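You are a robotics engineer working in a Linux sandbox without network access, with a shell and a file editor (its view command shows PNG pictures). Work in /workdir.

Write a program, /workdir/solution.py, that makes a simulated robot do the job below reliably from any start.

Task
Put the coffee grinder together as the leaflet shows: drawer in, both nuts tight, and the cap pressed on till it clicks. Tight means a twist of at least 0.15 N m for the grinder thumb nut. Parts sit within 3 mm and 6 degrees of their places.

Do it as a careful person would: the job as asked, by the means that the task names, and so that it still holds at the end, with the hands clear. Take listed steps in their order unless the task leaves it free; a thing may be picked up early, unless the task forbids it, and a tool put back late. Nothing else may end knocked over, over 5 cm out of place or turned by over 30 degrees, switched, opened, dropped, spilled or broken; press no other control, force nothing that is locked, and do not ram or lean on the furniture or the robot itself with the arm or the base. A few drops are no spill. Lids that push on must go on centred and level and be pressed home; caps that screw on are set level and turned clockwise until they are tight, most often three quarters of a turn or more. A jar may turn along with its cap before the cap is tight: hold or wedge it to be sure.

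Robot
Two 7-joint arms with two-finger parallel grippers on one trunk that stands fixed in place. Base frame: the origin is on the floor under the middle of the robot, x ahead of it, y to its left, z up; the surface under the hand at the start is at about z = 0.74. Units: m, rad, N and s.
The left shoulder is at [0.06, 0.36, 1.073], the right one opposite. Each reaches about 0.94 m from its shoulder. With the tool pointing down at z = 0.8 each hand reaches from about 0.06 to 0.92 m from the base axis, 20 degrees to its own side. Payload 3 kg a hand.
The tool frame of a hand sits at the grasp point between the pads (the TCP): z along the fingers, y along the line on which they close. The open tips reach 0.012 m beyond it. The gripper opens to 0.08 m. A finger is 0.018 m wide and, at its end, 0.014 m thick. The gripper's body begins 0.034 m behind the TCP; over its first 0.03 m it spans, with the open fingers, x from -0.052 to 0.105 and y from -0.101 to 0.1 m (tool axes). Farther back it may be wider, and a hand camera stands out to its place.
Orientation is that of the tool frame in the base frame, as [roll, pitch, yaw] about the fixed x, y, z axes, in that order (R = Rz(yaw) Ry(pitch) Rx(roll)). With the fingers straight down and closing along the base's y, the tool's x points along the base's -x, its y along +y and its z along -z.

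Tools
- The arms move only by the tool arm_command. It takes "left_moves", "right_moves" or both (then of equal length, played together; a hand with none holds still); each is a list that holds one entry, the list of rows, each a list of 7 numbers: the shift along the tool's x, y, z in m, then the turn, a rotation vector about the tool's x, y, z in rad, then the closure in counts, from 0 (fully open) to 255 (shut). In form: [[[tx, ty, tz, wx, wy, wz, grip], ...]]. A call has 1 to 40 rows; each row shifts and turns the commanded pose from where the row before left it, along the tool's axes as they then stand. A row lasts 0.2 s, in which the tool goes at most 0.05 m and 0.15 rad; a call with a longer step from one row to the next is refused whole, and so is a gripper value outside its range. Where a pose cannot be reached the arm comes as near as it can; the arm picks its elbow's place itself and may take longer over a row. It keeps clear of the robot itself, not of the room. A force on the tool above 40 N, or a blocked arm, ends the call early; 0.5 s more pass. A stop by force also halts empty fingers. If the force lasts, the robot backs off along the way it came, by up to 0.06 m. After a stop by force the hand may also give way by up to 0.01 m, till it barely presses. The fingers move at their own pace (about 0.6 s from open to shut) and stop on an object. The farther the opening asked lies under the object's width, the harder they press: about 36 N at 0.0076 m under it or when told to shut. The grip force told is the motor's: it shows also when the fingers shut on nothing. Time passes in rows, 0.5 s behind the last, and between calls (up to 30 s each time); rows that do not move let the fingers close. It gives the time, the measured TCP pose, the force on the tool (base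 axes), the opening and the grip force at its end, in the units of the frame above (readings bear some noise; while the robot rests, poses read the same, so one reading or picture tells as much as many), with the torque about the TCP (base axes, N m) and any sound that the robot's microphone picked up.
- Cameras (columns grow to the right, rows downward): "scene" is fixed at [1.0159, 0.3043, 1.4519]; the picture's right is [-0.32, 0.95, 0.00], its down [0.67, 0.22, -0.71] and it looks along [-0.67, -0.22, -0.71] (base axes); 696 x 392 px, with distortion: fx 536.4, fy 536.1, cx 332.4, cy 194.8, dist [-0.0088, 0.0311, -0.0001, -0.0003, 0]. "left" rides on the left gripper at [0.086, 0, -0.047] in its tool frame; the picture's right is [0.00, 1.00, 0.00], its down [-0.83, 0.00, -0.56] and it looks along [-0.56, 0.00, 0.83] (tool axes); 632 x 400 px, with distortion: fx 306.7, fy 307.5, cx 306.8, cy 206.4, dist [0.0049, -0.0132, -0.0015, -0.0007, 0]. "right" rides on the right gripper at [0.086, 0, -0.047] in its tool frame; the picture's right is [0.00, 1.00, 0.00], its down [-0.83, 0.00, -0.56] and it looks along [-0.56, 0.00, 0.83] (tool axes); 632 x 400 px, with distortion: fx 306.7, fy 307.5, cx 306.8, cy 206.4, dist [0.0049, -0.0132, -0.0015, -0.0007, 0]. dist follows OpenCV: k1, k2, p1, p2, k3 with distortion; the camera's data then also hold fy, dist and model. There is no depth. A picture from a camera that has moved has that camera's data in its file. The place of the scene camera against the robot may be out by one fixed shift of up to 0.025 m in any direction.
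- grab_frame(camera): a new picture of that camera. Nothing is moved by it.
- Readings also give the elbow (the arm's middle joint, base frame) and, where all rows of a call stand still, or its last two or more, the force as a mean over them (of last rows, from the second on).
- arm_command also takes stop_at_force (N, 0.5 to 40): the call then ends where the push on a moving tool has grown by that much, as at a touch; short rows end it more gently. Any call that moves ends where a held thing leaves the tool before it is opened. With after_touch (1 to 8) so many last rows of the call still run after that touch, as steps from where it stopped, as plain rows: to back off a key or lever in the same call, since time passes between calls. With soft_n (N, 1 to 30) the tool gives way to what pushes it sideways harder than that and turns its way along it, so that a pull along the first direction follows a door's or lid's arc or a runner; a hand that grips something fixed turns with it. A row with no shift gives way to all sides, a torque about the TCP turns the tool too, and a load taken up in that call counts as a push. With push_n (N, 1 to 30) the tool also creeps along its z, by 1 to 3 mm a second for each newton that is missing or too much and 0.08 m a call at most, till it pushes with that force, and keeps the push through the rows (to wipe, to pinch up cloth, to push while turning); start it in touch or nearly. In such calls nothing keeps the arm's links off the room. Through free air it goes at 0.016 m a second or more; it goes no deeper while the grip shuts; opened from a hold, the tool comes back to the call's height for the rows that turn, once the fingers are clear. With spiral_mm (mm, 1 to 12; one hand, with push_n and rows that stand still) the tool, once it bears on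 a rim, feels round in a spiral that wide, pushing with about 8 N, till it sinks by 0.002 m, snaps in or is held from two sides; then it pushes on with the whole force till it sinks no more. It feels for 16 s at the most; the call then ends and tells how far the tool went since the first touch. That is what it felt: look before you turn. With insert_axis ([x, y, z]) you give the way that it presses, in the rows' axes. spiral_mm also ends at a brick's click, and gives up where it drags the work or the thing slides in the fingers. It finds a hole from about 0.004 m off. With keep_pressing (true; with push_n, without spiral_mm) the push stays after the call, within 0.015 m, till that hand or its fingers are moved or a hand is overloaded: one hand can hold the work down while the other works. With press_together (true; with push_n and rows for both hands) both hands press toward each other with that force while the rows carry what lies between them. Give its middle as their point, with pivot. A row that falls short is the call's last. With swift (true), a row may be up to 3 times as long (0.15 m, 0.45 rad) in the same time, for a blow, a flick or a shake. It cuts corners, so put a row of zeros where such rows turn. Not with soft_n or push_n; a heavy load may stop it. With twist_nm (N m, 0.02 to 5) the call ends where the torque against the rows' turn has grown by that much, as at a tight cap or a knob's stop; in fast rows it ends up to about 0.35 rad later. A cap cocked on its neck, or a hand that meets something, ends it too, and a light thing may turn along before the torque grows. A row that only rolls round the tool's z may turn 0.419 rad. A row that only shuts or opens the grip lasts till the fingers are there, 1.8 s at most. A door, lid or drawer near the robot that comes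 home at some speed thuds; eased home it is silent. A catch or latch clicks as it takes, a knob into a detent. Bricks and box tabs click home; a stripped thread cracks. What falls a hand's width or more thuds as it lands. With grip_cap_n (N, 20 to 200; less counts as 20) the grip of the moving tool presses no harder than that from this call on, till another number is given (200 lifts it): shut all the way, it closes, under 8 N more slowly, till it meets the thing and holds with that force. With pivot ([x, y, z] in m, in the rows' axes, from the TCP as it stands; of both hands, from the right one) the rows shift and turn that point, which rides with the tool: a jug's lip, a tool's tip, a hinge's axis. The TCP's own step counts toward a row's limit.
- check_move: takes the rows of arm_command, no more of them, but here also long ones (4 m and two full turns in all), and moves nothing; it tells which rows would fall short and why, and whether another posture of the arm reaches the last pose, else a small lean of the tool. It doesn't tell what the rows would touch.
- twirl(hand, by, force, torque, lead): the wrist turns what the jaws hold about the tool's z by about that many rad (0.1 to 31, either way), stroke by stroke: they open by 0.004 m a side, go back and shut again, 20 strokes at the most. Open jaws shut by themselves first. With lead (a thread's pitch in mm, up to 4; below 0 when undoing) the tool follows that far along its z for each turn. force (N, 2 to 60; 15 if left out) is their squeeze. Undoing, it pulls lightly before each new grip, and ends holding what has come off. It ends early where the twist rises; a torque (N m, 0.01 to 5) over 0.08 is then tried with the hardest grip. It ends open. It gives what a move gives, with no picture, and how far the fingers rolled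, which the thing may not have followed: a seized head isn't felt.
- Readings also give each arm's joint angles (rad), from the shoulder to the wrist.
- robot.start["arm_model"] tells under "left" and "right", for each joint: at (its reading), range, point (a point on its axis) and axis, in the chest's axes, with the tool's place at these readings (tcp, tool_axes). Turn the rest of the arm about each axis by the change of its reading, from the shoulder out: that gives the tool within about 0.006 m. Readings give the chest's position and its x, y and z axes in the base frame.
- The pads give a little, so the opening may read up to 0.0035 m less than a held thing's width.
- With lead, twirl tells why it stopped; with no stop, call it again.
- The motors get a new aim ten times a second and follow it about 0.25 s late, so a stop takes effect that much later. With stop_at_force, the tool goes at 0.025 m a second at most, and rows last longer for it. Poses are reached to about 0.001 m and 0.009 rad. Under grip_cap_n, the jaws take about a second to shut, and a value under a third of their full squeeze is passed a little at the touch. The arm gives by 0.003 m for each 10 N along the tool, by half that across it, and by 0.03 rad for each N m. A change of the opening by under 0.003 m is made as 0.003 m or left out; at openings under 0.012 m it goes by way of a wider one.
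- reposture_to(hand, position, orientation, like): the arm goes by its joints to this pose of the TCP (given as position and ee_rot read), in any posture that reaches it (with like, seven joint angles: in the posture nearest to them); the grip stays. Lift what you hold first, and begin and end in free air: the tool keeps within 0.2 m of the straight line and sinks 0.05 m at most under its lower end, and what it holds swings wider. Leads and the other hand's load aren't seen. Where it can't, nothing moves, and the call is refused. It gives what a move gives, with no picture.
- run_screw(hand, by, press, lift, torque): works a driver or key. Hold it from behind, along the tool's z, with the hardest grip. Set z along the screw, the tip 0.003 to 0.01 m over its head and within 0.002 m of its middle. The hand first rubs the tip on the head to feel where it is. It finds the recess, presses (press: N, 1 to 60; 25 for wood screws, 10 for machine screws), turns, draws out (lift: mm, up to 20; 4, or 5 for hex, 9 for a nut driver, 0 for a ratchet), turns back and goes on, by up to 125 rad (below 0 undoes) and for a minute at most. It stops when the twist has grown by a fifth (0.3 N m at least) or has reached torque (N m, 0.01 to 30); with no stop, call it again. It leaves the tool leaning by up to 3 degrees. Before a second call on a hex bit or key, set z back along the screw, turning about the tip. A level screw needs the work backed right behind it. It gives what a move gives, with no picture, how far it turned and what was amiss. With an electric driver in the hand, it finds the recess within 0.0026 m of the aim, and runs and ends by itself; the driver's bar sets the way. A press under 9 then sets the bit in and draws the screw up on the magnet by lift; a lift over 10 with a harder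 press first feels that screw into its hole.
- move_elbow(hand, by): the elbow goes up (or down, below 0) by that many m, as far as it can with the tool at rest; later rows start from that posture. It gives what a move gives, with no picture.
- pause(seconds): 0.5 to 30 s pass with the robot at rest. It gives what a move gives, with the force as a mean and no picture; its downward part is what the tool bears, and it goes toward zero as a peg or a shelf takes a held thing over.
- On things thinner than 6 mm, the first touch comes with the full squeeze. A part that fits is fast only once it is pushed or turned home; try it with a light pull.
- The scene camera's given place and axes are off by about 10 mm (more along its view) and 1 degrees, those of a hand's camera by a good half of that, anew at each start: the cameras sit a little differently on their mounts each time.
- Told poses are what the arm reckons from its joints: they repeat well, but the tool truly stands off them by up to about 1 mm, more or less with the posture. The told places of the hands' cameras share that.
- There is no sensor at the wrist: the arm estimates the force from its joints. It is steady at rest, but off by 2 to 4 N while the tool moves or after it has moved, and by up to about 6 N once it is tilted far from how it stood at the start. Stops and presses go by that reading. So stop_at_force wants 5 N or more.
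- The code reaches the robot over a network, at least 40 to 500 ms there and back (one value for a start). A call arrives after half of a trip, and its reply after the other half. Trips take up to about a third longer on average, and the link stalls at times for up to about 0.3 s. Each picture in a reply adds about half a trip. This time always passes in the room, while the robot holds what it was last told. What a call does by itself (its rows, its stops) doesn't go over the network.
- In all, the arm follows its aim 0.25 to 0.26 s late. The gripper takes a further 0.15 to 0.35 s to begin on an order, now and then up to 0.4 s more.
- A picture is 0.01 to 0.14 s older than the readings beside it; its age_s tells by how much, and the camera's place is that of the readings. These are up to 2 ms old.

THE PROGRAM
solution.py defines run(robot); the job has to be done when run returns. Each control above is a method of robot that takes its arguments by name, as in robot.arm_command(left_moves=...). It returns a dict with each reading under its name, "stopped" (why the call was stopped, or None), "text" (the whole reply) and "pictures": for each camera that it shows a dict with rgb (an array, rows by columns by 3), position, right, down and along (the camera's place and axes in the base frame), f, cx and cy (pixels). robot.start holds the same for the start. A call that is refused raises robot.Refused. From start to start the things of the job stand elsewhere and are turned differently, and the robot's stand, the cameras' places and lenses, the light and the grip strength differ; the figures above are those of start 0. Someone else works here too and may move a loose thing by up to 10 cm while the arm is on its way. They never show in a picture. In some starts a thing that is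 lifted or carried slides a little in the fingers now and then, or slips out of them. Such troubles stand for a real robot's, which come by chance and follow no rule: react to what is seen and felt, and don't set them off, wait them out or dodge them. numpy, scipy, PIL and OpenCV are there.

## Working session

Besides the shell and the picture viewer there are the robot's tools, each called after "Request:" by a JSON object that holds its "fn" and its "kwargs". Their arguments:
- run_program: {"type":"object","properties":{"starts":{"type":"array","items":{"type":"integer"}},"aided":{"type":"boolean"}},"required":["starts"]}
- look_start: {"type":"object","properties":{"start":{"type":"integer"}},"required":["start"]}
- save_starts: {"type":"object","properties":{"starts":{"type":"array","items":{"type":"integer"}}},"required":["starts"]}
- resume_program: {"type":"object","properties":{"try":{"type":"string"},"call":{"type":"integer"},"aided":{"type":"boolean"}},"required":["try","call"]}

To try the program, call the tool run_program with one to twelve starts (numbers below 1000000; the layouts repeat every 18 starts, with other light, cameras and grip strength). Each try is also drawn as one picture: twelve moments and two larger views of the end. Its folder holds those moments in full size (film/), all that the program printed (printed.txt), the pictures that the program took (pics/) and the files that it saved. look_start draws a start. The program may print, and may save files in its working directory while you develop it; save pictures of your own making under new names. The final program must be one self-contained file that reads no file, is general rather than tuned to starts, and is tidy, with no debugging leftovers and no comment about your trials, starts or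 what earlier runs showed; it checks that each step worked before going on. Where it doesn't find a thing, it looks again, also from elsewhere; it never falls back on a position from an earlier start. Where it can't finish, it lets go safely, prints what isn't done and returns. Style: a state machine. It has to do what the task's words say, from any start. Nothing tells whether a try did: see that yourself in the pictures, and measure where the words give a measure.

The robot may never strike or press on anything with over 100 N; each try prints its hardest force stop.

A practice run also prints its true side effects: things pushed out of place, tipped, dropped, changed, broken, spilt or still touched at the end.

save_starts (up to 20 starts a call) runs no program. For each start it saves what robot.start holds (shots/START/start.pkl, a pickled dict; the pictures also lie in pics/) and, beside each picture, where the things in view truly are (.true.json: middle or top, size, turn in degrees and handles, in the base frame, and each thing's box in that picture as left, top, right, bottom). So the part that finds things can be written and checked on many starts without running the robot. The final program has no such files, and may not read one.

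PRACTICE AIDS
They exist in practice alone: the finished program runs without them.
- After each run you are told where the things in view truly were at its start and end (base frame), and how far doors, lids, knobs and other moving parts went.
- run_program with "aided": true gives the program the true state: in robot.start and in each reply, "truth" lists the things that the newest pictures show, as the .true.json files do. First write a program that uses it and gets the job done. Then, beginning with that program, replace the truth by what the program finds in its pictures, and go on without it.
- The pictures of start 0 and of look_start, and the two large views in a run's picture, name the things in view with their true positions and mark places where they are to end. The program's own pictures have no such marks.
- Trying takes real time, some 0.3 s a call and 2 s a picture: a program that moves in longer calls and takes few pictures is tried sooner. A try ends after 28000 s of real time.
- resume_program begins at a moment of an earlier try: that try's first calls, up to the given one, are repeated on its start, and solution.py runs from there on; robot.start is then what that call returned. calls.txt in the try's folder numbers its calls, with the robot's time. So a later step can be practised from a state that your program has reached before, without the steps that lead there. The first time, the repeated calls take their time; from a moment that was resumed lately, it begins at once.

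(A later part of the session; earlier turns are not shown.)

```bash
cd /workdir; cat src/c_sight.py src/d_arm.py
```

```text
# ---------------------------------------------------------------------------------------------
# Fitting shapes to pictures
# ---------------------------------------------------------------------------------------------

PAINTS = ('green', 'red', 'brass', 'wood', 'dark', 'grey')


def ramp(value, zero, one):
    return np.clip((value - zero) / (one - zero), 0, 1)


def paint_shares(colours):
    """How well colours, given as shares of the table's, agree with each of PAINTS (0 to 1)."""
    colours = colours + 0.04
    light = colours.mean(-1)
    red, blue = np.log(colours[..., 0] / colours[..., 1]), np.log(colours[..., 2] / colours[..., 1])
    redness = ramp(red + blue, 0.2, 0.5)
    return np.stack([
        ramp(red, -0.04, -0.18), redness, ramp(blue, -0.3, -0.6),
        ramp(red - blue, 0.22, 0.45) * (1 - redness), ramp(light, 0.55, 0.3),
        ramp(abs(red - 0.03) + abs(blue), 0.45, 0.25) * ramp(light, 0.25, 0.45)], -1)


def facing_points(shape, eye, step):
    """Painted points of a shape that an eye far off (in the shape's frame) sees, and their paints."""
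    along = unit(shape.middle - eye)
    first = unit(np.cross(along, [0.6, 0.8, 0.01]))
    ticks = spread(-shape.radius, shape.radius, step)
    aims = shape.middle + grid(ticks, ticks).reshape(-1, 2) @ [first, np.cross(along, first)]
    rays = unit(aims - eye)
    reach, solid = shape.hit(np.tile(eye, (len(rays), 1)), rays)
    paints = np.array([PAINTS.index(s.paint) if s.paint else -1 for s in shape.solids])[solid]
    keep = np.isfinite(reach) & (paints >= 0)
    return eye + rays[keep] * reach[keep, None], paints[keep]


def seen_edges(body, view, scenery):
    """The body's edge points that the view sees (in the body's frame), their pixels and normals."""
    local, tangents = body.shape.edges(place(inverse(body.pose), view.pose[:3, 3]))
    points = place(body.pose, local)
    seen = view.sees(points, {body, *scenery})
    pixels = view.project(points[seen])
    run = view.project(place(body.pose, local[seen] + 1e-4 * tangents[seen])) - pixels
    return local[seen], pixels, unit(run[:, ::-1] * [-1, 1])


def seek_edges(view, pixels, normals, reach):
    """Offset in pixels, along each normal, of the likeliest edge, and that edge's contrast."""
    steps = np.arange(-reach - 1, reach + 1.01, 0.5)
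    line = pixels[:, None] + steps[None, :, None] * normals[:, None]
    aside = (normals[:, ::-1] * [-1.5, 1.5])[:, None]
    profile = sum(sample(view.image, line + k * aside, cv2.INTER_CUBIC) for k in (-1, 0, 1)) / 3
    rise = norm(profile[:, 2:] - profile[:, :-2])
    peaks = (rise[:, 1:-1] >= rise[:, 2:]) & (rise[:, 1:-1] > rise[:, :-2])
    merit = peaks * rise[:, 1:-1] * np.exp(-0.5 * (steps[2:-2] / reach) ** 2)
    rows, best = np.arange(len(pixels)), merit.argmax(1) + 1
    before, peak, after = rise[rows, best - 1], rise[rows, best], rise[rows, best + 1]
    offset = steps[best + 1] + 0.25 * (before - after) / np.minimum(before - 2 * peak + after, -1e-6)
    light = profile[rows, best + 1].mean(1) + 0.22 * view.eye.white.mean()
    return offset, np.where(merit.max(1) > 0, peak / light, 0)


def edge_matches(body, view, scenery, reach):
    """Edge points of the body with the pixels where they show, sought within reach (m)."""
    local, pixels, normals = seen_edges(body, view, scenery)
    if len(local) < 6:
        return None
    span = max(1.5, reach / view.pixel_size(body.middle))
    offset, contrast = seek_edges(view, pixels, normals, span)
    return local, pixels + offset[:, None] * normals, normals, ramp(contrast, 0.03, 0.15), span


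def leeway(shift, turn):
    """How far a pose may be off, along (mm) and about (degrees) three axes."""
    return np.r_[np.multiply(shift, MM), np.radians(turn)] + 1e-6


FLAT = leeway((30, 30, 0.6), (0.02, 0.02, 30))
MOUNT = leeway((2, 2, 2), (0.3, 0.3, 0.3))
POSTURE = leeway((0.25, 0.25, 0.25), (0.04, 0.04, 0.04))


def refine(bodies, views, scenery, doubt=FLAT, reaches=(2.5, 1.5, 1.0), frame=None, mounts=False):
    """Moves the bodies till their edges lie on those in the views.

    doubt is the leeway of their poses, in the given frame or else in a level one at each body's
    origin. With mounts, the cameras' mounts are corrected as well, and each view may be off by
    as much as the arm's reckoning is.
    """
    axes = np.eye(3) if frame is None else frame[:3, :3]
    pivots = {body: (body.pose if frame is None else frame)[:3, 3].copy() for body in bodies}
    eyes = list(dict.fromkeys(view.eye for view in views)) if mounts else []
    unknowns = [*bodies, *eyes, *(views if mounts else ())]
    slots = {thing: 6 * i + np.arange(6) for i, thing in enumerate(unknowns)}
    doubts = np.concatenate([doubt] * len(bodies) + [MOUNT] * len(eyes) + [POSTURE] * len(views))
    stiffness = doubts[:6 * len(unknowns)] ** -2
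    total = np.zeros(len(stiffness))
    for reach in reaches:
        pairs = [(body, view, edge_matches(body, view, scenery, reach * MM))
                 for body in bodies for view in views]
        for _ in range(4):
            system, pull = np.diag(stiffness), -stiffness * total
            for body, view, matches in pairs:
                if matches is None:
                    continue
                local, targets, normals, weights, span = matches
                points = place(body.pose, local)
                pixels = view.project(points)
                slope = np.stack([((view.project(points + 1e-5 * axis) - pixels) * normals).sum(1)
                                  for axis in np.eye(3)], 1) / 1e-5
                miss = ((pixels - targets) * normals).sum(1)
                rows = np.c_[slope @ axes, np.cross(points - pivots[body], slope) @ axes]
                columns = slots[body]
                if mounts:
                    camera = view.pose
                    swing = np.cross(points - camera[:3, 3], slope)
                    moved = -np.c_[slope @ camera[:3, :3], swing @ camera[:3, :3]]
                    miss = miss + moved @ total[slots[view]]
                    rows, columns = np.c_[rows, moved, moved], np.r_[columns, slots[view.eye], slots[view]]
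                weights = weights / (1 + (miss / (0.3 * span)) ** 2)
                system[np.ix_(columns, columns)] += (rows.T * weights) @ rows
                pull[columns] -= (rows.T * weights) @ miss
            step = np.linalg.solve(system, pull)
            total += step
            for body in bodies:
                shift, turn = step[slots[body]].reshape(2, 3) @ axes.T
                body.pose = pose_of(pivots[body] + shift, turn) @ pose_of(-pivots[body]) @ body.pose
                pivots[body] += shift
            for eye in eyes:
                eye.correction = eye.correction @ pose_of(*step[slots[eye]].reshape(2, 3))


def agreement(body, views, scenery):
    """How well the views bear out the body's edges and its paints (0 to 1 each), and how many
    edge points they see."""
    edges, paints = [np.zeros(0)], {}
    for view in views:
        local, pixels, normals = seen_edges(body, view, scenery)
        if len(local) < 6:
            continue
        near = max(1.0, 0.5 * MM / view.pixel_size(body.middle))
        offset, contrast = seek_edges(view, pixels, normals, 2 * near)
        edges.append(ramp(contrast, 0.03, 0.09) * ramp(abs(offset), 1.3 * near, 0.7 * near))
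        eye = place(inverse(body.pose), view.pose[:3, 3])
        points, kinds = facing_points(body.shape, eye, body.shape.radius / 16)
        points = place(body.pose, points)
        seen = view.sees(points, set(scenery) - {body})
        if seen.any():
            shares = paint_shares(view.colours(points[seen]))
            for kind in set(kinds[seen]):
                paints.setdefault(kind, []).extend(shares[kinds[seen] == kind, kind])
    edges = np.concatenate(edges)
    if not len(edges):
        return 0.0, 0.0, 0
    weights = np.sqrt([len(shares) for shares in paints.values()])
    paint = weights @ [np.mean(shares) for shares in paints.values()] / weights.sum() if paints else 1.0
    return edges.mean(), paint, len(edges)


class Sweep:
    """Maps of edges and paints at any height over a patch of the table, merged from some views."""

    CELL, LAYER = 1.5 * MM, 5 * MM

    def __init__(self, views, area, scenery=()):
        self.views = views
        self.points = grid(*[np.arange(low, high, self.CELL) for low, high in area], [0.0])[:, :, 0]
        self.scenery = scenery
        self.layers = {}

    def layer(self, number):
        """Two maps of the edges' doubled direction, then one for each of PAINTS."""
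        if number not in self.layers:
            points = self.points + (TABLE + number * self.LAYER) * UP
            size = points.shape[1::-1]
            sums, counts = 0, 0.35
            for view in self.views:
                coarse = points[::4, ::4]
                seen = view.sees(coarse.reshape(-1, 3), self.scenery).reshape(coarse.shape[:2])
                if not seen.any():
                    continue
                seen = cv2.resize(cv2.erode(seen.astype(np.float32), None), size)
                blur = 0.4 * self.CELL / view.pixel_size(coarse.reshape(-1, 3)).min()
                image = cv2.GaussianBlur(view.image, (0, 0), blur) / view.eye.white.astype(np.float32)
                colours = sample(image, view.project(points))
                shade = np.log(colours + 0.25)
                dx = cv2.Sobel(shade, cv2.CV_32F, 0, 1, scale=0.125)
                dy = cv2.Sobel(shade, cv2.CV_32F, 1, 0, scale=0.125)
                xx, yy, xy = (dx * dx).sum(2), (dy * dy).sum(2), (dx * dy).sum(2)
                edges = np.dstack([yy - xx, -2 * xy]) / (xx + yy + 0.07 ** 2)[..., None]
                sums = sums + np.dstack([edges, paint_shares(colours)]) * seen[..., None]
                counts = counts + seen[..., None]
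            merged = np.broadcast_to(sums / counts, points.shape[:2] + (2 + len(PAINTS),))
            self.layers[number] = np.ascontiguousarray(merged.transpose(2, 0, 1), np.float32)
        return self.layers[number]

    @staticmethod
    def stencil(body):
        """What the body shows from above: edge points with directions, and weighted paint points."""
        eye = body.middle + 0.4 * UP
        local_eye = place(inverse(body.pose), eye)
        points, tangents = body.shape.edges(local_eye)
        points, tangents = place(body.pose, points), tangents @ body.pose[:3, :3].T
        keep = np.flatnonzero(~body.hides(points, eye) & (abs(tangents[:, 2]) < 0.5))
        keep = keep[::1 + len(keep) // 90]
        inside, paints = facing_points(body.shape, local_eye, body.shape.radius / 9)
        inside = place(body.pose, inside)
        counts = np.bincount(paints)
        weights = counts[paints] ** -0.5 / np.sqrt(counts).sum()
        outside = inside[:, None] + 5 * MM * grid([-1, 1], [-1, 1], [0]).reshape(-1, 3)
        outside, around = outside.reshape(-1, 3), np.repeat(paints, 4)
        free = np.flatnonzero((cKDTree(body.cloud[:, :2]).query(outside[:, :2])[0] > 3.5 * MM)
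                              & (around != PAINTS.index('grey')))
        free = free[::1 + len(free) // 40]
        return (points[keep], np.arctan2(tangents[keep, 1], tangents[keep, 0]),
                np.r_[inside, outside[free]], np.r_[paints, around[free]],
                np.r_[weights, np.full(len(free), -0.5 / max(len(free), 1))])

    def best_poses(self, body, allowed, count, period):
        """The likeliest poses of a body that rests as the given one does, but anywhere, at any yaw."""
        edges, directions, patches, paints, weights = self.stencil(body)
        centre = body.middle * [1, 1, 0]
        rows, columns = self.points.shape[:2]
        best, best_yaw = np.full((rows, columns), -1, np.float32), np.zeros((rows, columns))
        yaws = spread(0, period, 2.5 * self.CELL / body.shape.radius)[:-1]
        for yaw in yaws:
            marks = [(edges, np.zeros(len(edges), int), np.cos(2 * (directions + yaw)) / len(edges)),
                     (edges, np.ones(len(edges), int), np.sin(2 * (directions + yaw)) / len(edges)),
                     (patches, 2 + paints, 0.6 * weights)]
            score = np.zeros((rows, columns), np.float32)
            for points, channels, factors in marks:
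                points = place(level(-TABLE * UP, yaw), points - centre)
                cells = np.rint(points / [self.CELL, self.CELL, self.LAYER]).astype(int)
                for (i, j, k), channel, factor in zip(cells, channels, factors.astype(np.float32)):
                    score[max(-i, 0):rows - max(i, 0), max(-j, 0):columns - max(j, 0)] += factor * (
                        self.layer(k)[channel, max(i, 0):rows + min(i, 0), max(j, 0):columns + min(j, 0)])
            best_yaw[score > best] = yaw
            best = np.maximum(best, score)
        best[~allowed(self.points)] = -1
        poses = []
        for _ in range(count):
            cell = np.unravel_index(best.argmax(), best.shape)
            if best[cell] > 0.15:
                poses.append((level(self.points[cell], best_yaw[cell]) @ shifted(body.pose, -centre), best[cell]))
            best[norm(self.points - self.points[cell]) < 12 * MM] = -1
        return poses


def find_leaflet(landmarks, views):
    """The leaning leaflet as a body: its origin is at the middle of its foot, y toward the parts."""
    points = landmarks[(landmarks[:, 2] > TABLE + 0.01) & (landmarks[:, 2] < TABLE + 0.3)]
    random, on_sheet = np.random.default_rng(0), np.zeros(len(points), bool)
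    for _ in range(1500 if len(points) > 20 else 0):
        a, b, c = points[random.choice(len(points), 3, replace=False)]
        normal = unit(np.cross(b - a, c - a))
        near = abs((points - a) @ normal) < 3 * MM
        if 0.3 < abs(normal[2]) < 0.8 and abs(normal[1]) > 0.5 and near.sum() > on_sheet.sum():
            on_sheet = near
    if on_sheet.sum() < 20:
        raise Trouble('the leaflet was not found')
    points = points[on_sheet]
    middle = points.mean(0)
    normal = np.linalg.svd(points - middle, full_matrices=False)[2][2]
    normal *= np.sign(normal[2])
    ahead = unit(normal * [1, 1, 0])
    foot = middle * [1, 1, 0] + TABLE * UP + ahead * (middle[2] - TABLE) * normal[2] / (normal @ ahead)
    pose = level(foot, np.arctan2(-ahead[0], ahead[1])) @ pose_of(turn=(np.arcsin(normal[2]), 0, 0))
    sheet = Shape([Box(None, both(210), (-1, 0), (0, 306))], 2 * np.pi)
    along = place(inverse(pose), points)[:, 0]
    low, high = np.percentile(along, [99, 1]) + [-0.22, 0.22]
    choices = [Body(sheet, pose @ pose_of((x, 0, 0))) for x in spread(low, high, 1.5 * MM)]
    return max(choices, key=lambda body: agreement(body, views, ())[0])


# ---------------------------------------------------------------------------------------------
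# The arms
# ---------------------------------------------------------------------------------------------

FULL_GAP = 0.08
FINGERS_DOWN = pose_of(turn=(0, np.pi, 0))


def tool_pose(position, heading=0.0, tilt=0.0):
    """Fingers down, turned about the vertical, then tilted so that the camera's side rises."""
    return level(position, heading) @ FINGERS_DOWN @ pose_of(turn=(0, tilt, 0))


def heading_of(tool):
    return np.arctan2(-tool[..., 0, 1], tool[..., 1, 1])


def straight(start, goal, step=0.045, turn_step=0.13):
    """Poses along the straight way from start (left out) to goal."""
    turn = turn_of(inverse(start) @ goal)
    shift = goal[:3, 3] - start[:3, 3]
    count = int(np.ceil(max(norm(shift) / step, norm(turn) / turn_step, 1e-6)))
    return [shifted(start, share * shift) @ pose_of(turn=share * turn)
            for share in np.arange(1, count + 1) / count]


class Arm:
    """One arm: its kinematics, the pose last asked of it, its fingers and its camera."""

    def __init__(self, robot, name):
        self.robot, self.name = robot, name
        self.side = 1 if name == 'left' else -1
        self.reading = robot.start
        model = robot.start['arm_model'][name]
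        chest = pose_of(robot.start['chest position'])
        chest[:3, :3] = np.transpose(robot.start['chest axes'])
        self.home, self.limits = np.array(model['at']), np.array(model['range'])
        self.pivots = place(chest, np.array(model['point']))
        self.axes = unit(np.array(model['axis']) @ chest[:3, :3].T)
        self.home_tool = chest @ pose_of(
            model['tcp'], Rotation.from_matrix(np.transpose(model['tool_axes'])).as_rotvec())
        self.shoulder = self.pivots[0]
        self.eye = Eye()
        self.aim = self.tool
        self.closure = 0

    def read(self, quantity):
        return np.array(self.reading[f'{self.name}_{quantity}'], float)

    @property
    def tool(self):
        turn = Rotation.from_euler('xyz', self.read('ee_rot')).as_rotvec()
        return pose_of(self.read('position'), turn)

    @property
    def gap(self):
        return float(self.read('finger_gap'))

    def forward(self, joints):
        """Tool poses, joint pivots and joint axes for rows of joint angles."""
        chain, pivots, axes = np.tile(np.eye(4), (len(joints), 1, 1)), [], []
        for pivot, axis, angles in zip(self.pivots, self.axes, (joints - self.home).T):
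            pivots.append(chain[:, :3, :3] @ pivot + chain[:, :3, 3])
            axes.append(chain[:, :3, :3] @ axis)
            link = np.tile(np.eye(4), (len(joints), 1, 1))
            link[:, :3, :3] = Rotation.from_rotvec(np.outer(angles, axis)).as_matrix()
            link[:, :3, 3] = pivot - link[:, :3, :3] @ pivot
            chain = chain @ link
        return chain @ self.home_tool, np.stack(pivots, 1), np.stack(axes, 1)

    def polar(self, tools):
        """Bearing and distance of the wrist from the shoulder, and the wrist's roll."""
        wrist = tools[..., :2, 3] - 0.2 * tools[..., :2, 2] - self.shoulder[:2]
        bearing = np.arctan2(wrist[..., 1], wrist[..., 0])
        middle = self.limits[6].mean()
        return bearing, norm(wrist), middle + wrap(self.side * (heading_of(tools) - bearing) - middle)

    def solve(self, tools):
        """Elbow-up joint angles for tool poses, their room to the joints' limits, and the pivots."""
        bearing, _, roll = self.polar(tools)
        joints = np.tile([0, 0, 0, 2.0, 0, 1.1, 0], (len(tools), 1))
        joints[:, 0], joints[:, 6] = -self.side * bearing, roll
        for _ in range(22):
            reached, pivots, axes = self.forward(joints)
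            turn = Rotation.from_matrix(tools[:, :3, :3] @ reached[:, :3, :3].transpose(0, 2, 1))
            error = np.c_[tools[:, :3, 3] - reached[:, :3, 3], 0.3 * turn.as_rotvec()]
            slopes = np.dstack([np.cross(axes, reached[:, None, :3, 3] - pivots), 0.3 * axes])
            step = error * np.minimum(1, 0.06 / np.maximum(norm(error), 1e-9))[:, None]
            square = slopes.transpose(0, 2, 1) @ slopes + 2e-4 * np.eye(6)
            joints += (slopes @ np.linalg.solve(square, step[..., None]))[..., 0]
        room = np.minimum(joints - self.limits[:, 0], self.limits[:, 1] - joints).min(1)
        room = np.minimum(room, joints[:, 3] - 0.6)
        return joints, np.where(norm(error) < MM, room, -1), pivots

    def swing(self, start, goal):
        """Poses from start to goal on an arc about the shoulder, rolling the way the wrist can."""
        ends = np.array([start, goal])
        bearing, distance, roll = self.polar(ends)
        headings = bearing + self.side * roll
        leans = [level((0, 0, 0), -heading) @ end for heading, end in zip(headings, ends)]
        lean = turn_of(inverse(leans[0]) @ leans[1])
        length = norm(goal[:3, 3] - start[:3, 3]) + 0.2 * norm(lean) + 0.05 * abs(np.diff(bearing)[0])
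        turning = np.hypot(np.diff(headings)[0], norm(lean))
        poses = []
        for share in spread(0, 1, 1 / max(length / 0.04, turning / 0.13, 1))[1:]:
            mix = np.array([1 - share, share])
            pose = level((0, 0, 0), mix @ headings) @ leans[0] @ pose_of(turn=share * lean)
            out = mix @ distance * np.array([np.cos(mix @ bearing), np.sin(mix @ bearing)])
            pose[:3, 3] = [*(self.shoulder[:2] + out + 0.2 * pose[:2, 2]), mix @ ends[:, 2, 3]]
            poses.append(pose)
        return poses

    def call(self, control, **options):
        self.reading = getattr(self.robot, control)(**options)
        return self.reading['stopped']

    def follow(self, poses, **options):
        """Takes the tool through these poses. Returns why it was stopped, or None."""
        rows, last = [], self.aim
        for pose in poses:
            for stage in straight(last, pose, 0.049, 0.148):
                step = inverse(last) @ stage
                rows.append([*map(float, step[:3, 3]), *map(float, turn_of(step)), self.closure])
                last = stage
        for first in range(0, len(rows), 40):
            stopped = self.call('arm_command', **{self.name + '_moves': [rows[first:first + 40]]}, **options)
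            if stopped:
                self.aim = self.tool
                return stopped
        self.aim = last
        return None

    def ask_gap(self, gap):
        """Sets the opening that the next move takes the fingers to."""
        self.closure = int(np.clip(round(255 * (1 - gap / FULL_GAP)), 0, 255))

    def set_gap(self, gap, **options):
        self.ask_gap(gap)
        self.follow([self.aim], **options)

    def look(self):
        """Takes a picture; later moves are reckoned from the pose that it tells."""
        picture = self.robot.grab_frame(camera=self.name)['pictures'][self.name]
        view = View(self.eye, picture, self.tool, self.gap)
        self.aim = view.tool
        return view
```

```bash
cd /workdir; cat src/e_scene.py src/f_plan.py
```

```text
# ---------------------------------------------------------------------------------------------
# What is known of the table
# ---------------------------------------------------------------------------------------------

# The things in the order in which they are searched for, the most striking first.
THINGS = ('case', 'hopper', 'drawer', 'bridge', 'block', 'spindle', 'crank', 'ring', 'cap',
          'spacer', 'nut 1', 'nut 2')
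REST_HEIGHT, BLOCK_FLOOR = 12 * MM, 6 * MM
STANDING = leeway((30, 30, 0.15), (0.05, 0.05, 30))
ON_TABLE = leeway((30, 30, 0.05), (0.02, 0.02, 30))


def kind_of(name):
    return name.split()[0]


def merit(body, views, scenery):
    """How sure it is that the body is where its pose says (0 to 1)."""
    edges, paint, count = agreement(body, views, scenery)
    return edges * paint * min(1.0, count / 20)


class Relief:
    """The height of whatever stands on the table, on a grid."""

    CELL, CORNER, SIZE = 1.5 * MM, np.array([0.05, -0.64]), np.array([680, 760])

    def __init__(self, heights):
        self.heights = heights
        self.widened = {}

    @classmethod
    def points(cls):
        return grid(*[c + cls.CELL * np.arange(n) for c, n in zip(cls.CORNER, cls.SIZE)], [TABLE])[:, :, 0]

    @classmethod
    def cells(cls, points):
        cells = np.clip(np.rint((points[..., :2] - cls.CORNER) / cls.CELL), 0, cls.SIZE - 1).astype(int)
        return cells[..., 0], cells[..., 1]

    def plus(self, bodies):
        heights = self.heights.copy()
        for body in bodies:
            cloud = body.cloud
            np.maximum.at(heights, self.cells(cloud), cloud[:, 2].astype(np.float32))
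        return Relief(heights)

    def under(self, points, margin):
        """The greatest height within the margin of each point."""
        if margin not in self.widened:
            self.widened[margin] = cv2.dilate(self.heights, disc(margin))
        return self.widened[margin][self.cells(points)]


def disc(radius):
    return cv2.getStructuringElement(cv2.MORPH_ELLIPSE, (2 * round(radius / Relief.CELL) + 1,) * 2)


class Scene:
    """The things found so far, the parts already fitted, and the bare table between them."""

    def __init__(self, views):
        self.leaflet = find_leaflet(calibrate(views), views)
        self.things = {}
        self.fitted = []
        self.ground = None      # relief of the leaflet and of things that are no part of the job
        self.table = None       # where on the relief's grid the table top is
        balance_white(views, [self.leaflet])
        for _ in range(2):      # the things found serve to calibrate the cameras further
            self.take_stock(views)
            refine(self.bodies('rest'), views, self.bodies(), ON_TABLE, (3, 2.5, 1.5, 1), mounts=True)

    @property
    def case(self):
        return self.things['case']

    def bodies(self, *left_out):
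        return [body for name, body in self.things.items() if name not in left_out]

    def relief(self, *left_out):
        return self.ground.plus(self.bodies(*left_out))

    def behind_leaflet(self, points):
        """Points in a level frame at the leaflet's foot, with y counted backward."""
        return place(inverse(level(self.leaflet.position, yaw_of(self.leaflet.pose))), points) * [1, -1, 1]

    def take_stock(self, views, held=()):
        """Finds anew everything that is neither fitted nor held."""
        carried = [self.things[name] for name in held]
        sweep = Sweep(views, WORK_AREA, [self.leaflet])
        before, self.things = self.things, {}
        for name in THINGS:
            if name in held or name in self.fitted:
                continue
            body = self.search(name, sweep, 6)
            if body is not None:
                self.things[name] = body
            if name == 'case' and body is not None:
                for part in self.fitted:
                    moved = body.pose @ inverse(before['case'].pose) @ before[part].pose
                    self.things[part] = Body(before[part].shape, moved)
        bridge = self.things.get('bridge')
        if bridge is not None and abs(bridge.position[2] - TABLE - REST_HEIGHT) < 4 * MM:
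            self.things['rest'] = Body(SHAPES['rest'], raised(bridge.pose, -REST_HEIGHT))
        elif 'rest' in before:
            self.things['rest'] = before['rest']
        self.map_table(views)
        self.things.update(zip(held, carried))

    def search(self, name, sweep, count, heights=None):
        """The best match for a loose thing in the sweep's views, or None."""
        shape, scenery = SHAPES[kind_of(name)], [self.leaflet, *self.bodies(name)]
        if name == 'spindle':
            block = self.things.get('block')
            poses = [] if block is None else [raised(block.pose, BLOCK_FLOOR)]
        else:
            taken = np.vstack([self.leaflet.position, *[b.cloud[::3] for b in self.bodies(name, 'rest')]])

            def allowed(points):
                behind = self.behind_leaflet(points)
                near = cKDTree(taken[:, :2]).query(points[..., :2], distance_upper_bound=5 * MM)[0]
                return np.isinf(near) & ((abs(behind[..., 0]) > 0.21) | (behind[..., 1] < 0))

            heights = heights or ((REST_HEIGHT, 0) if name == 'bridge' else (0,))
            poses = [pose for height in heights for pose, _ in sweep.best_poses(
                Body(shape, level((TABLE + height) * UP)), allowed, count, shape.period)]
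        if name == 'case':      # its front and back look much alike
            poses = [pose @ level((0, 0, 0), turn) for pose in poses[:2] for turn in (0, np.pi)]
        best, best_merit = None, 0.36
        for pose in poses:
            body = Body(shape, pose)
            refine([body], sweep.views, scenery)
            score = merit(body, sweep.views, scenery)
            note('search', name, body, sweep.views, score)
            if score > best_merit:
                best, best_merit = Body(shape, raised(body.pose, pose[2, 3] - body.position[2])), score
            if score > 0.62 and name != 'case':
                break
        return best

    def map_table(self, views):
        """Notes where the table top is, and what stands on it besides the job's things."""
        points = Relief.points()
        coarse = points[::3, ::3].reshape(-1, 3)
        scenery = [self.leaflet, *self.bodies()]
        bare, seen = np.zeros(len(coarse)), np.zeros(len(coarse))
        for view in views:
            sees = view.sees(coarse, scenery)
            if sees.any():
                colours = np.concatenate([view.colours(part) for part in np.array_split(coarse[sees], 4)])
                bare[sees] += (colours.max(1) < 1.3 * colours.min(1)) & (abs(colours.mean(1) - 0.85) < 0.55)
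                seen += sees
        bare, other = (cv2.resize(mask.reshape(points[::3, ::3].shape[:2]).astype(np.uint8), points.shape[1::-1])
                       for mask in (bare > 0.5 * seen, (bare < 0.25 * seen) & (seen > 1)))
        count, patches = cv2.connectedComponents(cv2.morphologyEx(bare, cv2.MORPH_OPEN, disc(6 * MM)))
        largest = patches == 1 + np.bincount(patches.ravel(), minlength=2)[1:].argmax()
        self.table = np.zeros(bare.shape, np.uint8)
        if count > 1:
            cv2.fillConvexPoly(self.table, cv2.convexHull(cv2.findNonZero(largest.astype(np.uint8))), 1)
        flat = Relief(np.full(bare.shape, TABLE, np.float32))
        known = flat.plus(self.bodies()).under(points, 12 * MM) > TABLE + MM
        clutter = cv2.morphologyEx(other & cv2.erode(self.table, disc(9 * MM)) & ~known, cv2.MORPH_OPEN, disc(3 * MM))
        behind = self.behind_leaflet(points)
        top = self.leaflet.cloud[:, 2].max() - TABLE
        slope = np.clip(behind[..., 1] * self.leaflet.pose[2, 2] / self.leaflet.pose[2, 1], 0, top)
        slope *= abs(behind[..., 0]) < np.where(behind[..., 1] < 0.16, 0.215, 0.35)
        self.ground = Relief((TABLE + np.maximum(slope, 0.025 * clutter)).astype(np.float32))

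    def find_near(self, name, views, reach):
        """Looks for a loose thing within reach of where it was; False if it isn't there."""
        known = self.things[name]
        scenery = self.bodies(name)
        body = Body(known.shape, known.pose.copy())
        refine([body], views, scenery, reaches=(4, 2.5, 1.5, 1))
        score = merit(body, views, scenery)
        note('near', name, body, views, score)
        if score < 0.55 and name != 'spindle':
            span = reach + known.shape.radius
            area = [(centre - span, centre + span) for centre in known.middle[:2]]
            other = self.search(name, Sweep(views, area), 3, [known.position[2] - TABLE])
            if other is not None and merit(other, views, scenery) > score:
                body, score = other, 1
        if score > 0.36:
            self.move(name, body.pose)
        return score > 0.36

    def move(self, name, pose):
        """Notes a thing's new pose; the fitted parts go with the case."""
        change = pose @ inverse(self.things[name].pose)
        for part in [name, *(self.fitted if name == 'case' else ())]:
            self.things[part].pose = change @ self.things[part].pose

    def track(self, name, views, doubt=STANDING, reaches=(2.5, 1.5, 0.8)):
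        """Fits a standing thing to close views; False if they don't bear it out."""
        known = self.things[name]
        body = Body(known.shape, level(known.position, yaw_of(known.pose)))
        refine([body], views, self.bodies(name), doubt, reaches)
        score = merit(body, views, self.bodies(name))
        note('track', name, body, views, score)
        if score > 0.3:
            self.move(name, body.pose)
        return score > 0.3


# ---------------------------------------------------------------------------------------------
# Choosing grasps and places
# ---------------------------------------------------------------------------------------------

@dataclass(frozen=True)
class Grip:
    """How a kind of part is held (mm, degrees)."""
    width: float
    spots: tuple            # where the pads' middle may lie, in the part's frame
    lowest: float           # the fingertips stay above this height of the part
    headings: tuple = (0,)  # 0: the fingers close along the part's y; 90: along its x
    tilts: tuple = (0, 15, 30, 42)
    drops: tuple = (0,)     # heights above its seat at which it may be let go
    leans: tuple = (0,)     # sideways leans of the hand, which then holds the part by two edges


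GRIPS = {
    'case': Grip(39.5, ((0, -40, 68), (0, 41, 68)), 62, (0, 180), (0, 12)),
    'drawer': Grip(55, ((0, 12, 27), (0, 20, 27)), 19, (90, 270)),
    'ring': Grip(39.6, ((0, 0, 19),), 13.5, drops=(0, 4)),
    'spindle': Grip(7.8, ((0, 0, 80),), 60),
    'hopper': Grip(74, ((0, 0, 35.5),), 20, tilts=(30, 36, 42, 48), drops=(0, 4, 8)),
    'bridge': Grip(20, ((0, 0, 6), (19, 0, 6), (-19, 0, 6)), 0, tilts=(0, 18), drops=(0, 8, 11),
                   leans=(0, 7, -7, 13, -13, 19, -19)),
    'nut': Grip(23, ((0, 0, 10),), 3),
    'spacer': Grip(18, ((0, 0, 12),), 3),
    'crank': Grip(18.6, ((0, 0, 11.5),), 5.5, tuple(range(0, 360, 30)), (0, 20, 36)),
    'cap': Grip(18, ((0, 0, 8),), 1.5),
}
PAD_MIDDLE = 6      # mm beyond the TCP
HOVER = 0.05        # m above a grasp or a seat, from where the camera takes aim


@dataclass(frozen=True)
class Step:
    """One step of the leaflet, in the case's frame (mm)."""
    name: str
    seat: tuple
    mouths: tuple = ()      # heights at which the part meets a guide, and the guides


STEPS = (
    Step('drawer', (0, -56, 10)),
    Step('ring', (0, 0, 60), ((PLATE_TOP, 'case'),)),
    Step('spindle', (0, 0, 60), ((84, 'ring'),)),
    Step('hopper', (0, 0, PLATE_TOP), ((84, 'ring'),)),
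    Step('bridge', (0, 0, 112), ((SPINDLE_TOP, 'spindle'), (STUD_TOP, 'case'))),
    Step('nut 1', (-STUD_X, 0, 120), ((STUD_TOP, 'case'),)),
    Step('nut 2', (STUD_X, 0, 120), ((STUD_TOP, 'case'),)),
    Step('spacer', (0, 0, 120), ((SPINDLE_TOP, 'spindle'),)),
    Step('crank', (0, 0, 140), ((SPINDLE_TOP, 'spindle'),)),
    Step('cap', (0, 0, 156), ((SPINDLE_TOP, 'spindle'),)),
)
DRAWER_LIFT = 1.5 * MM      # the drawer goes in this far above the floor of its opening
DRAWER_OUT = 90 * MM        # and sets out from this far before its seat


def seat_pose(step):
    return pose_of(np.array(step.seat) * MM)


def drawer_stop(grasp):
    """How far before its seat the drawer has to be let go, for the fingers to clear the case."""
    return grasp[1, 3] + 20 * MM


def grasps(kind, tilts=None):
    """Tool poses in the part's frame, each with a cost for how far it is from upright."""
    grip, middle = GRIPS[kind], SHAPES[kind].middle
    for lean, tilt, spot, heading in itertools.product(
            np.radians(grip.leans), np.radians(tilts or grip.tilts), grip.spots, np.radians(grip.headings)):
        height = max(spot[2], grip.lowest + (12 - PAD_MIDDLE) * np.cos(tilt) + 9 * np.sin(tilt))
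        pads = tool_pose(np.array([*spot[:2], height]) * MM, heading, tilt)
        leaning = pose_of(middle, (lean, 0, 0)) @ pose_of(-middle)
        yield leaning @ pads @ pose_of((0, 0, -PAD_MIDDLE * MM)), tilt + 5 * abs(lean)


def likenesses(shape):
    """The turns about its own z that leave a shape as it is."""
    return np.array([level((0, 0, 0), yaw)
                     for yaw in np.arange(0, 2 * np.pi - 0.01, shape.period or np.radians(7.5))])


def opening(kind, room):
    return float(np.clip((GRIPS[kind].width + room) * MM, 0.02, FULL_GAP))


def cloud_of(boxes, step):
    return np.vstack([box.surface(step) for box in boxes])


@functools.cache
def finger_cloud(gap):
    return cloud_of(finger_boxes(gap), 4 * MM)


def carried(tools, points):
    """Points of the tool frame, for each of several tool poses."""
    return points @ tools[:, :3, :3].transpose(0, 2, 1) + tools[:, None, :3, 3]


HAND_CLOUD = np.vstack([cloud_of(HAND_BOXES[:4], 5 * MM), cloud_of(HAND_BOXES[4:], 12 * MM)])
LINK_CLOUD = 0.07 * unit(grid([-1, 0, 1], [-1, 0, 1], [-1, -0.3]).reshape(-1, 3))
MARGIN_COSTS = ((12 * MM, 0.4), (6 * MM, 0.8), (3 * MM, 1.8), (1.5 * MM, np.inf))


def link_points(pivots):
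    """Points round the forearm and the wrist."""
    shares = np.linspace(0.2, 1, 7)[None, :, None]
    centres = pivots[:, 3:4] * (1 - shares) + pivots[:, 4:5] * shares
    return (centres[:, :, None] + LINK_CLOUD).reshape(len(pivots), -1, 3)


def hand_costs(tools, gaps, for_fingers, for_hand):
    """The cost of each tool pose by how narrowly the hand clears things; inf where it doesn't."""
    costs = np.zeros(len(tools))
    tight = np.arange(len(tools))
    fingers = np.vstack([finger_cloud(gap) for gap in gaps])
    for margin, cost in MARGIN_COSTS:
        tips, hand = carried(tools[tight], fingers), carried(tools[tight], HAND_CLOUD)
        clear = ((tips[..., 2] > for_fingers.under(tips, margin) + 0.3 * MM).all(1)
                 & (hand[..., 2] > for_hand.under(hand, margin) + margin).all(1))
        tight = tight[~clear]
        costs[tight] += cost
    sight = carried(tools, np.linspace((0.086, 0, -0.047), (0, 0, 0), 16)[:-3])
    sight[..., 2] += HOVER * np.linspace(1, 0, 16)[:-3]
    return costs + 1.5 * (sight[..., 2] < for_fingers.under(sight, 3 * MM)).any(1)


def arm_costs(arm, tools, relief):
    """The cost of each tool pose by how easily the arm reaches it and the way up from it."""
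    above = tools.copy()
    above[:, 2, 3] = np.maximum(tools[:, 2, 3] + HOVER, TABLE + 0.22)
    joints, room, pivots = arm.solve(np.concatenate([tools, above]))
    links = link_points(pivots)
    room[(links[..., 2] < relief.under(links, 12 * MM) + 0.01).any(1)] = -1
    room = room.reshape(2, -1).min(0)
    return np.where(room > 0.12, 3 * np.maximum(0.55 - room, 0) + 0.04 * abs(joints[:len(tools), 6] + 0.8), np.inf)


@dataclass
class Plan:
    """How one part is taken from where it is to where it goes."""
    name: str
    arm: Arm
    grasp: np.ndarray       # the tool in the part's frame
    pick_turn: np.ndarray   # which likeness of the part is meant where it stands,
    put_turn: np.ndarray    # and which where it goes
    drop: float
    cost: float


def plan_move(name, things, ground, goal, arms, tilts=None, drops=(0,), stages=None):
    """The best plan to take a thing to a goal pose, or None. The first of the arms is preferred.

    stages(grasp) gives further poses, relative to the goal, through which the thing is taken.
    """
    kind, body = kind_of(name), things[name]
    others = ground.plus([b for n, b in things.items() if n != name])
    turns = likenesses(body.shape)
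    closed = GRIPS[kind].width * MM
    here, there = others.plus([body]), others.plus([Body(body.shape, goal)])
    best = None

    def best_turns(tools, gaps, relief):
        costs = sum(hand_costs(stage, gaps, others, relief) for stage in tools) / len(tools)
        clear = np.isfinite(costs)
        for arm in arms:
            total = costs.copy()
            for stage in tools if clear.any() else ():
                total[clear] += arm_costs(arm, stage[clear], others) / len(tools)
            yield total.min(), turns[total.argmin()]

    for grasp, slant in grasps(kind, tilts):
        if best is not None and slant > best.cost:
            continue
        picks = list(best_turns([body.pose @ turns @ grasp], (opening(kind, 14), closed), here))
        for drop in drops if any(np.isfinite(cost) for cost, _ in picks) else ():
            goals = [goal @ stage for stage in stages(grasp)] if stages else [raised(goal, drop * MM)]
            puts = best_turns([pose @ turns @ grasp for pose in goals], (opening(kind, 8), closed),
                              others if stages else there)
            for arm, (pick_cost, pick_turn), (put_cost, put_turn) in zip(arms, picks, puts):
                cost = pick_cost + put_cost + slant + 0.08 * drop + 0.8 * (arm is not arms[0])
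                if cost < (best.cost if best else np.inf):
                    best = Plan(name, arm, grasp, pick_turn, put_turn, drop * MM, cost)
    return best


def drawer_stages(grasp):
    return [pose_of((0, -out, DRAWER_LIFT)) for out in (DRAWER_OUT, drawer_stop(grasp))]


def drawer_way_clear(case_pose, relief):
    """Whether nothing stands on the strip of table over which the drawer slides in."""
    strip = grid(spread(-0.033, 0.033, 0.006), spread(-0.175, -0.065, 0.006), [0]).reshape(-1, 3)
    return relief.under(place(case_pose, strip), 6 * MM).max() < TABLE + 6 * MM


def plan_step(step, things, ground, arms):
    """The best plan to take a part straight to its seat, or None."""
    kind, case = kind_of(step.name), things['case']
    goal = level(case.position, yaw_of(case.pose)) @ seat_pose(step)
    if kind == 'drawer':
        others = ground.plus([b for n, b in things.items() if n not in ('case', 'drawer')])
        if not drawer_way_clear(case.pose, others):
            return None
        return plan_move('drawer', things, ground, goal, arms, stages=drawer_stages)
    return plan_move(step.name, things, ground, goal, arms, (0,) if kind == 'nut' else None, GRIPS[kind].drops)


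def foreseen_cost(scene, case_pose, arms, limit):
    """What the steps still to do would cost with the case at this pose; inf beyond the limit."""
    things = dict(scene.things, case=Body(SHAPES['case'], case_pose))
    total = 0
    for step in STEPS:
        if step.name in scene.fitted or step.name not in things:
            continue
        plan = plan_step(step, things, scene.ground, arms)
        note('foresee', step.name, plan)
        total += plan.cost if plan else np.inf if step.name == 'drawer' else 12
        if total >= limit:
            return np.inf
        things[step.name] = Body(things[step.name].shape, case_pose @ seat_pose(step))
    return total


def free_spots(scene, name, radius):
    """Places on the table for a thing, with the distance from each to the nearest other thing."""
    busy = (scene.relief(name).heights > TABLE + MM) | (cv2.erode(scene.table, disc(6 * MM)) == 0)
    room = cv2.distanceTransform((~busy).astype(np.uint8), cv2.DIST_L2, 5) * Relief.CELL
    points = Relief.points()[::8, ::8]
    return points[room[::8, ::8] > radius], room


def case_places(scene, arms):
    """Poses for the case with room round it and before its opening, the most promising first."""
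    spots, room = free_spots(scene, 'case', 0.066)
    spots = np.vstack([scene.case.position * [1, 1, 0] + TABLE * UP, spots])
    outline = SHAPES['case'].solids[2].surface(8 * MM)
    others = scene.relief('case', 'drawer')
    places = []
    for yaw in yaw_of(scene.case.pose) + np.radians(np.arange(0, 360, 15)):
        around = room[Relief.cells(spots[:, None] + place(level((0, 0, 0), yaw), outline))].min(1)
        for spot, gap in zip(spots[around > 7 * MM], around[around > 7 * MM]):
            pose = level(spot, yaw)
            far = [norm(spot[:2] - arm.shoulder[:2]) for arm in arms]
            if 0.33 < min(far) < 0.72 and drawer_way_clear(pose, others):
                cost = (30 * max(0.035 - gap, 0) + 2 * norm(spot - scene.case.position)
                        + 8 * max(max(far) - 0.70, 0) + 0.1 * abs(wrap(yaw - yaw_of(scene.case.pose))))
                places.append((cost, pose))
    chosen = []
    for _, pose in sorted(places, key=lambda item: item[0]):
        if all(norm(pose[:3, 3] - p[:3, 3]) > 0.05 or abs(wrap(yaw_of(pose) - yaw_of(p))) > 0.6 for p in chosen):
            chosen.append(pose)
            yield pose


def plan_case(scene, arms):
    """Where the case should stand for the work, with the plan to move it; None if it may stay."""
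    best, limit = None, foreseen_cost(scene, scene.case.pose, arms, np.inf)
    note('stay', limit)
    tried = 0
    for pose in itertools.islice(case_places(scene, arms), 30):
        if limit < 22 or tried >= 6 and np.isfinite(limit):
            break
        plan = plan_move('case', scene.things, scene.ground, pose, arms)
        if plan is not None:
            cost = 5 + plan.cost + foreseen_cost(scene, pose, arms, limit - 5 - plan.cost)
            note('place', pose, cost)
            tried += np.isfinite(cost) or np.isfinite(limit)
            if cost < limit:
                best, limit = (plan, pose), cost
    return best


def plan_aside(step, scene, arms):
    """A plan and a goal to stand a part where its seat can be reached from; None if there is none."""
    body = scene.things[step.name]
    spots, room = free_spots(scene, step.name, body.shape.radius + 0.01)
    far = np.max([norm(spots[:, :2] - arm.shoulder[:2]) for arm in arms], 0)
    costs = 30 * np.maximum(body.shape.radius + 0.04 - room[Relief.cells(spots)], 0) + 3 * far
    yaws = spread(0, body.shape.period, np.pi / 2)[:-1]
    centre = body.shape.middle * [1, 1, 0]
    best, tried = None, 0
    while len(spots) and tried < (6 if best else 24):
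        spot = spots[costs.argmin()]
        for goal in (level(spot, yaw) @ pose_of(-centre) for yaw in yaws):
            first = plan_move(step.name, scene.things, scene.ground, goal, arms)
            then = first and plan_step(step, {**scene.things, step.name: Body(body.shape, goal)}, scene.ground, arms)
            if then and (best is None or first.cost + then.cost < best[0]):
                best = first.cost + then.cost, first, goal
        tried += 1
        others = norm(spots - spot) > 0.05
        spots, costs = spots[others], costs[others]
    return best and best[1:]
```

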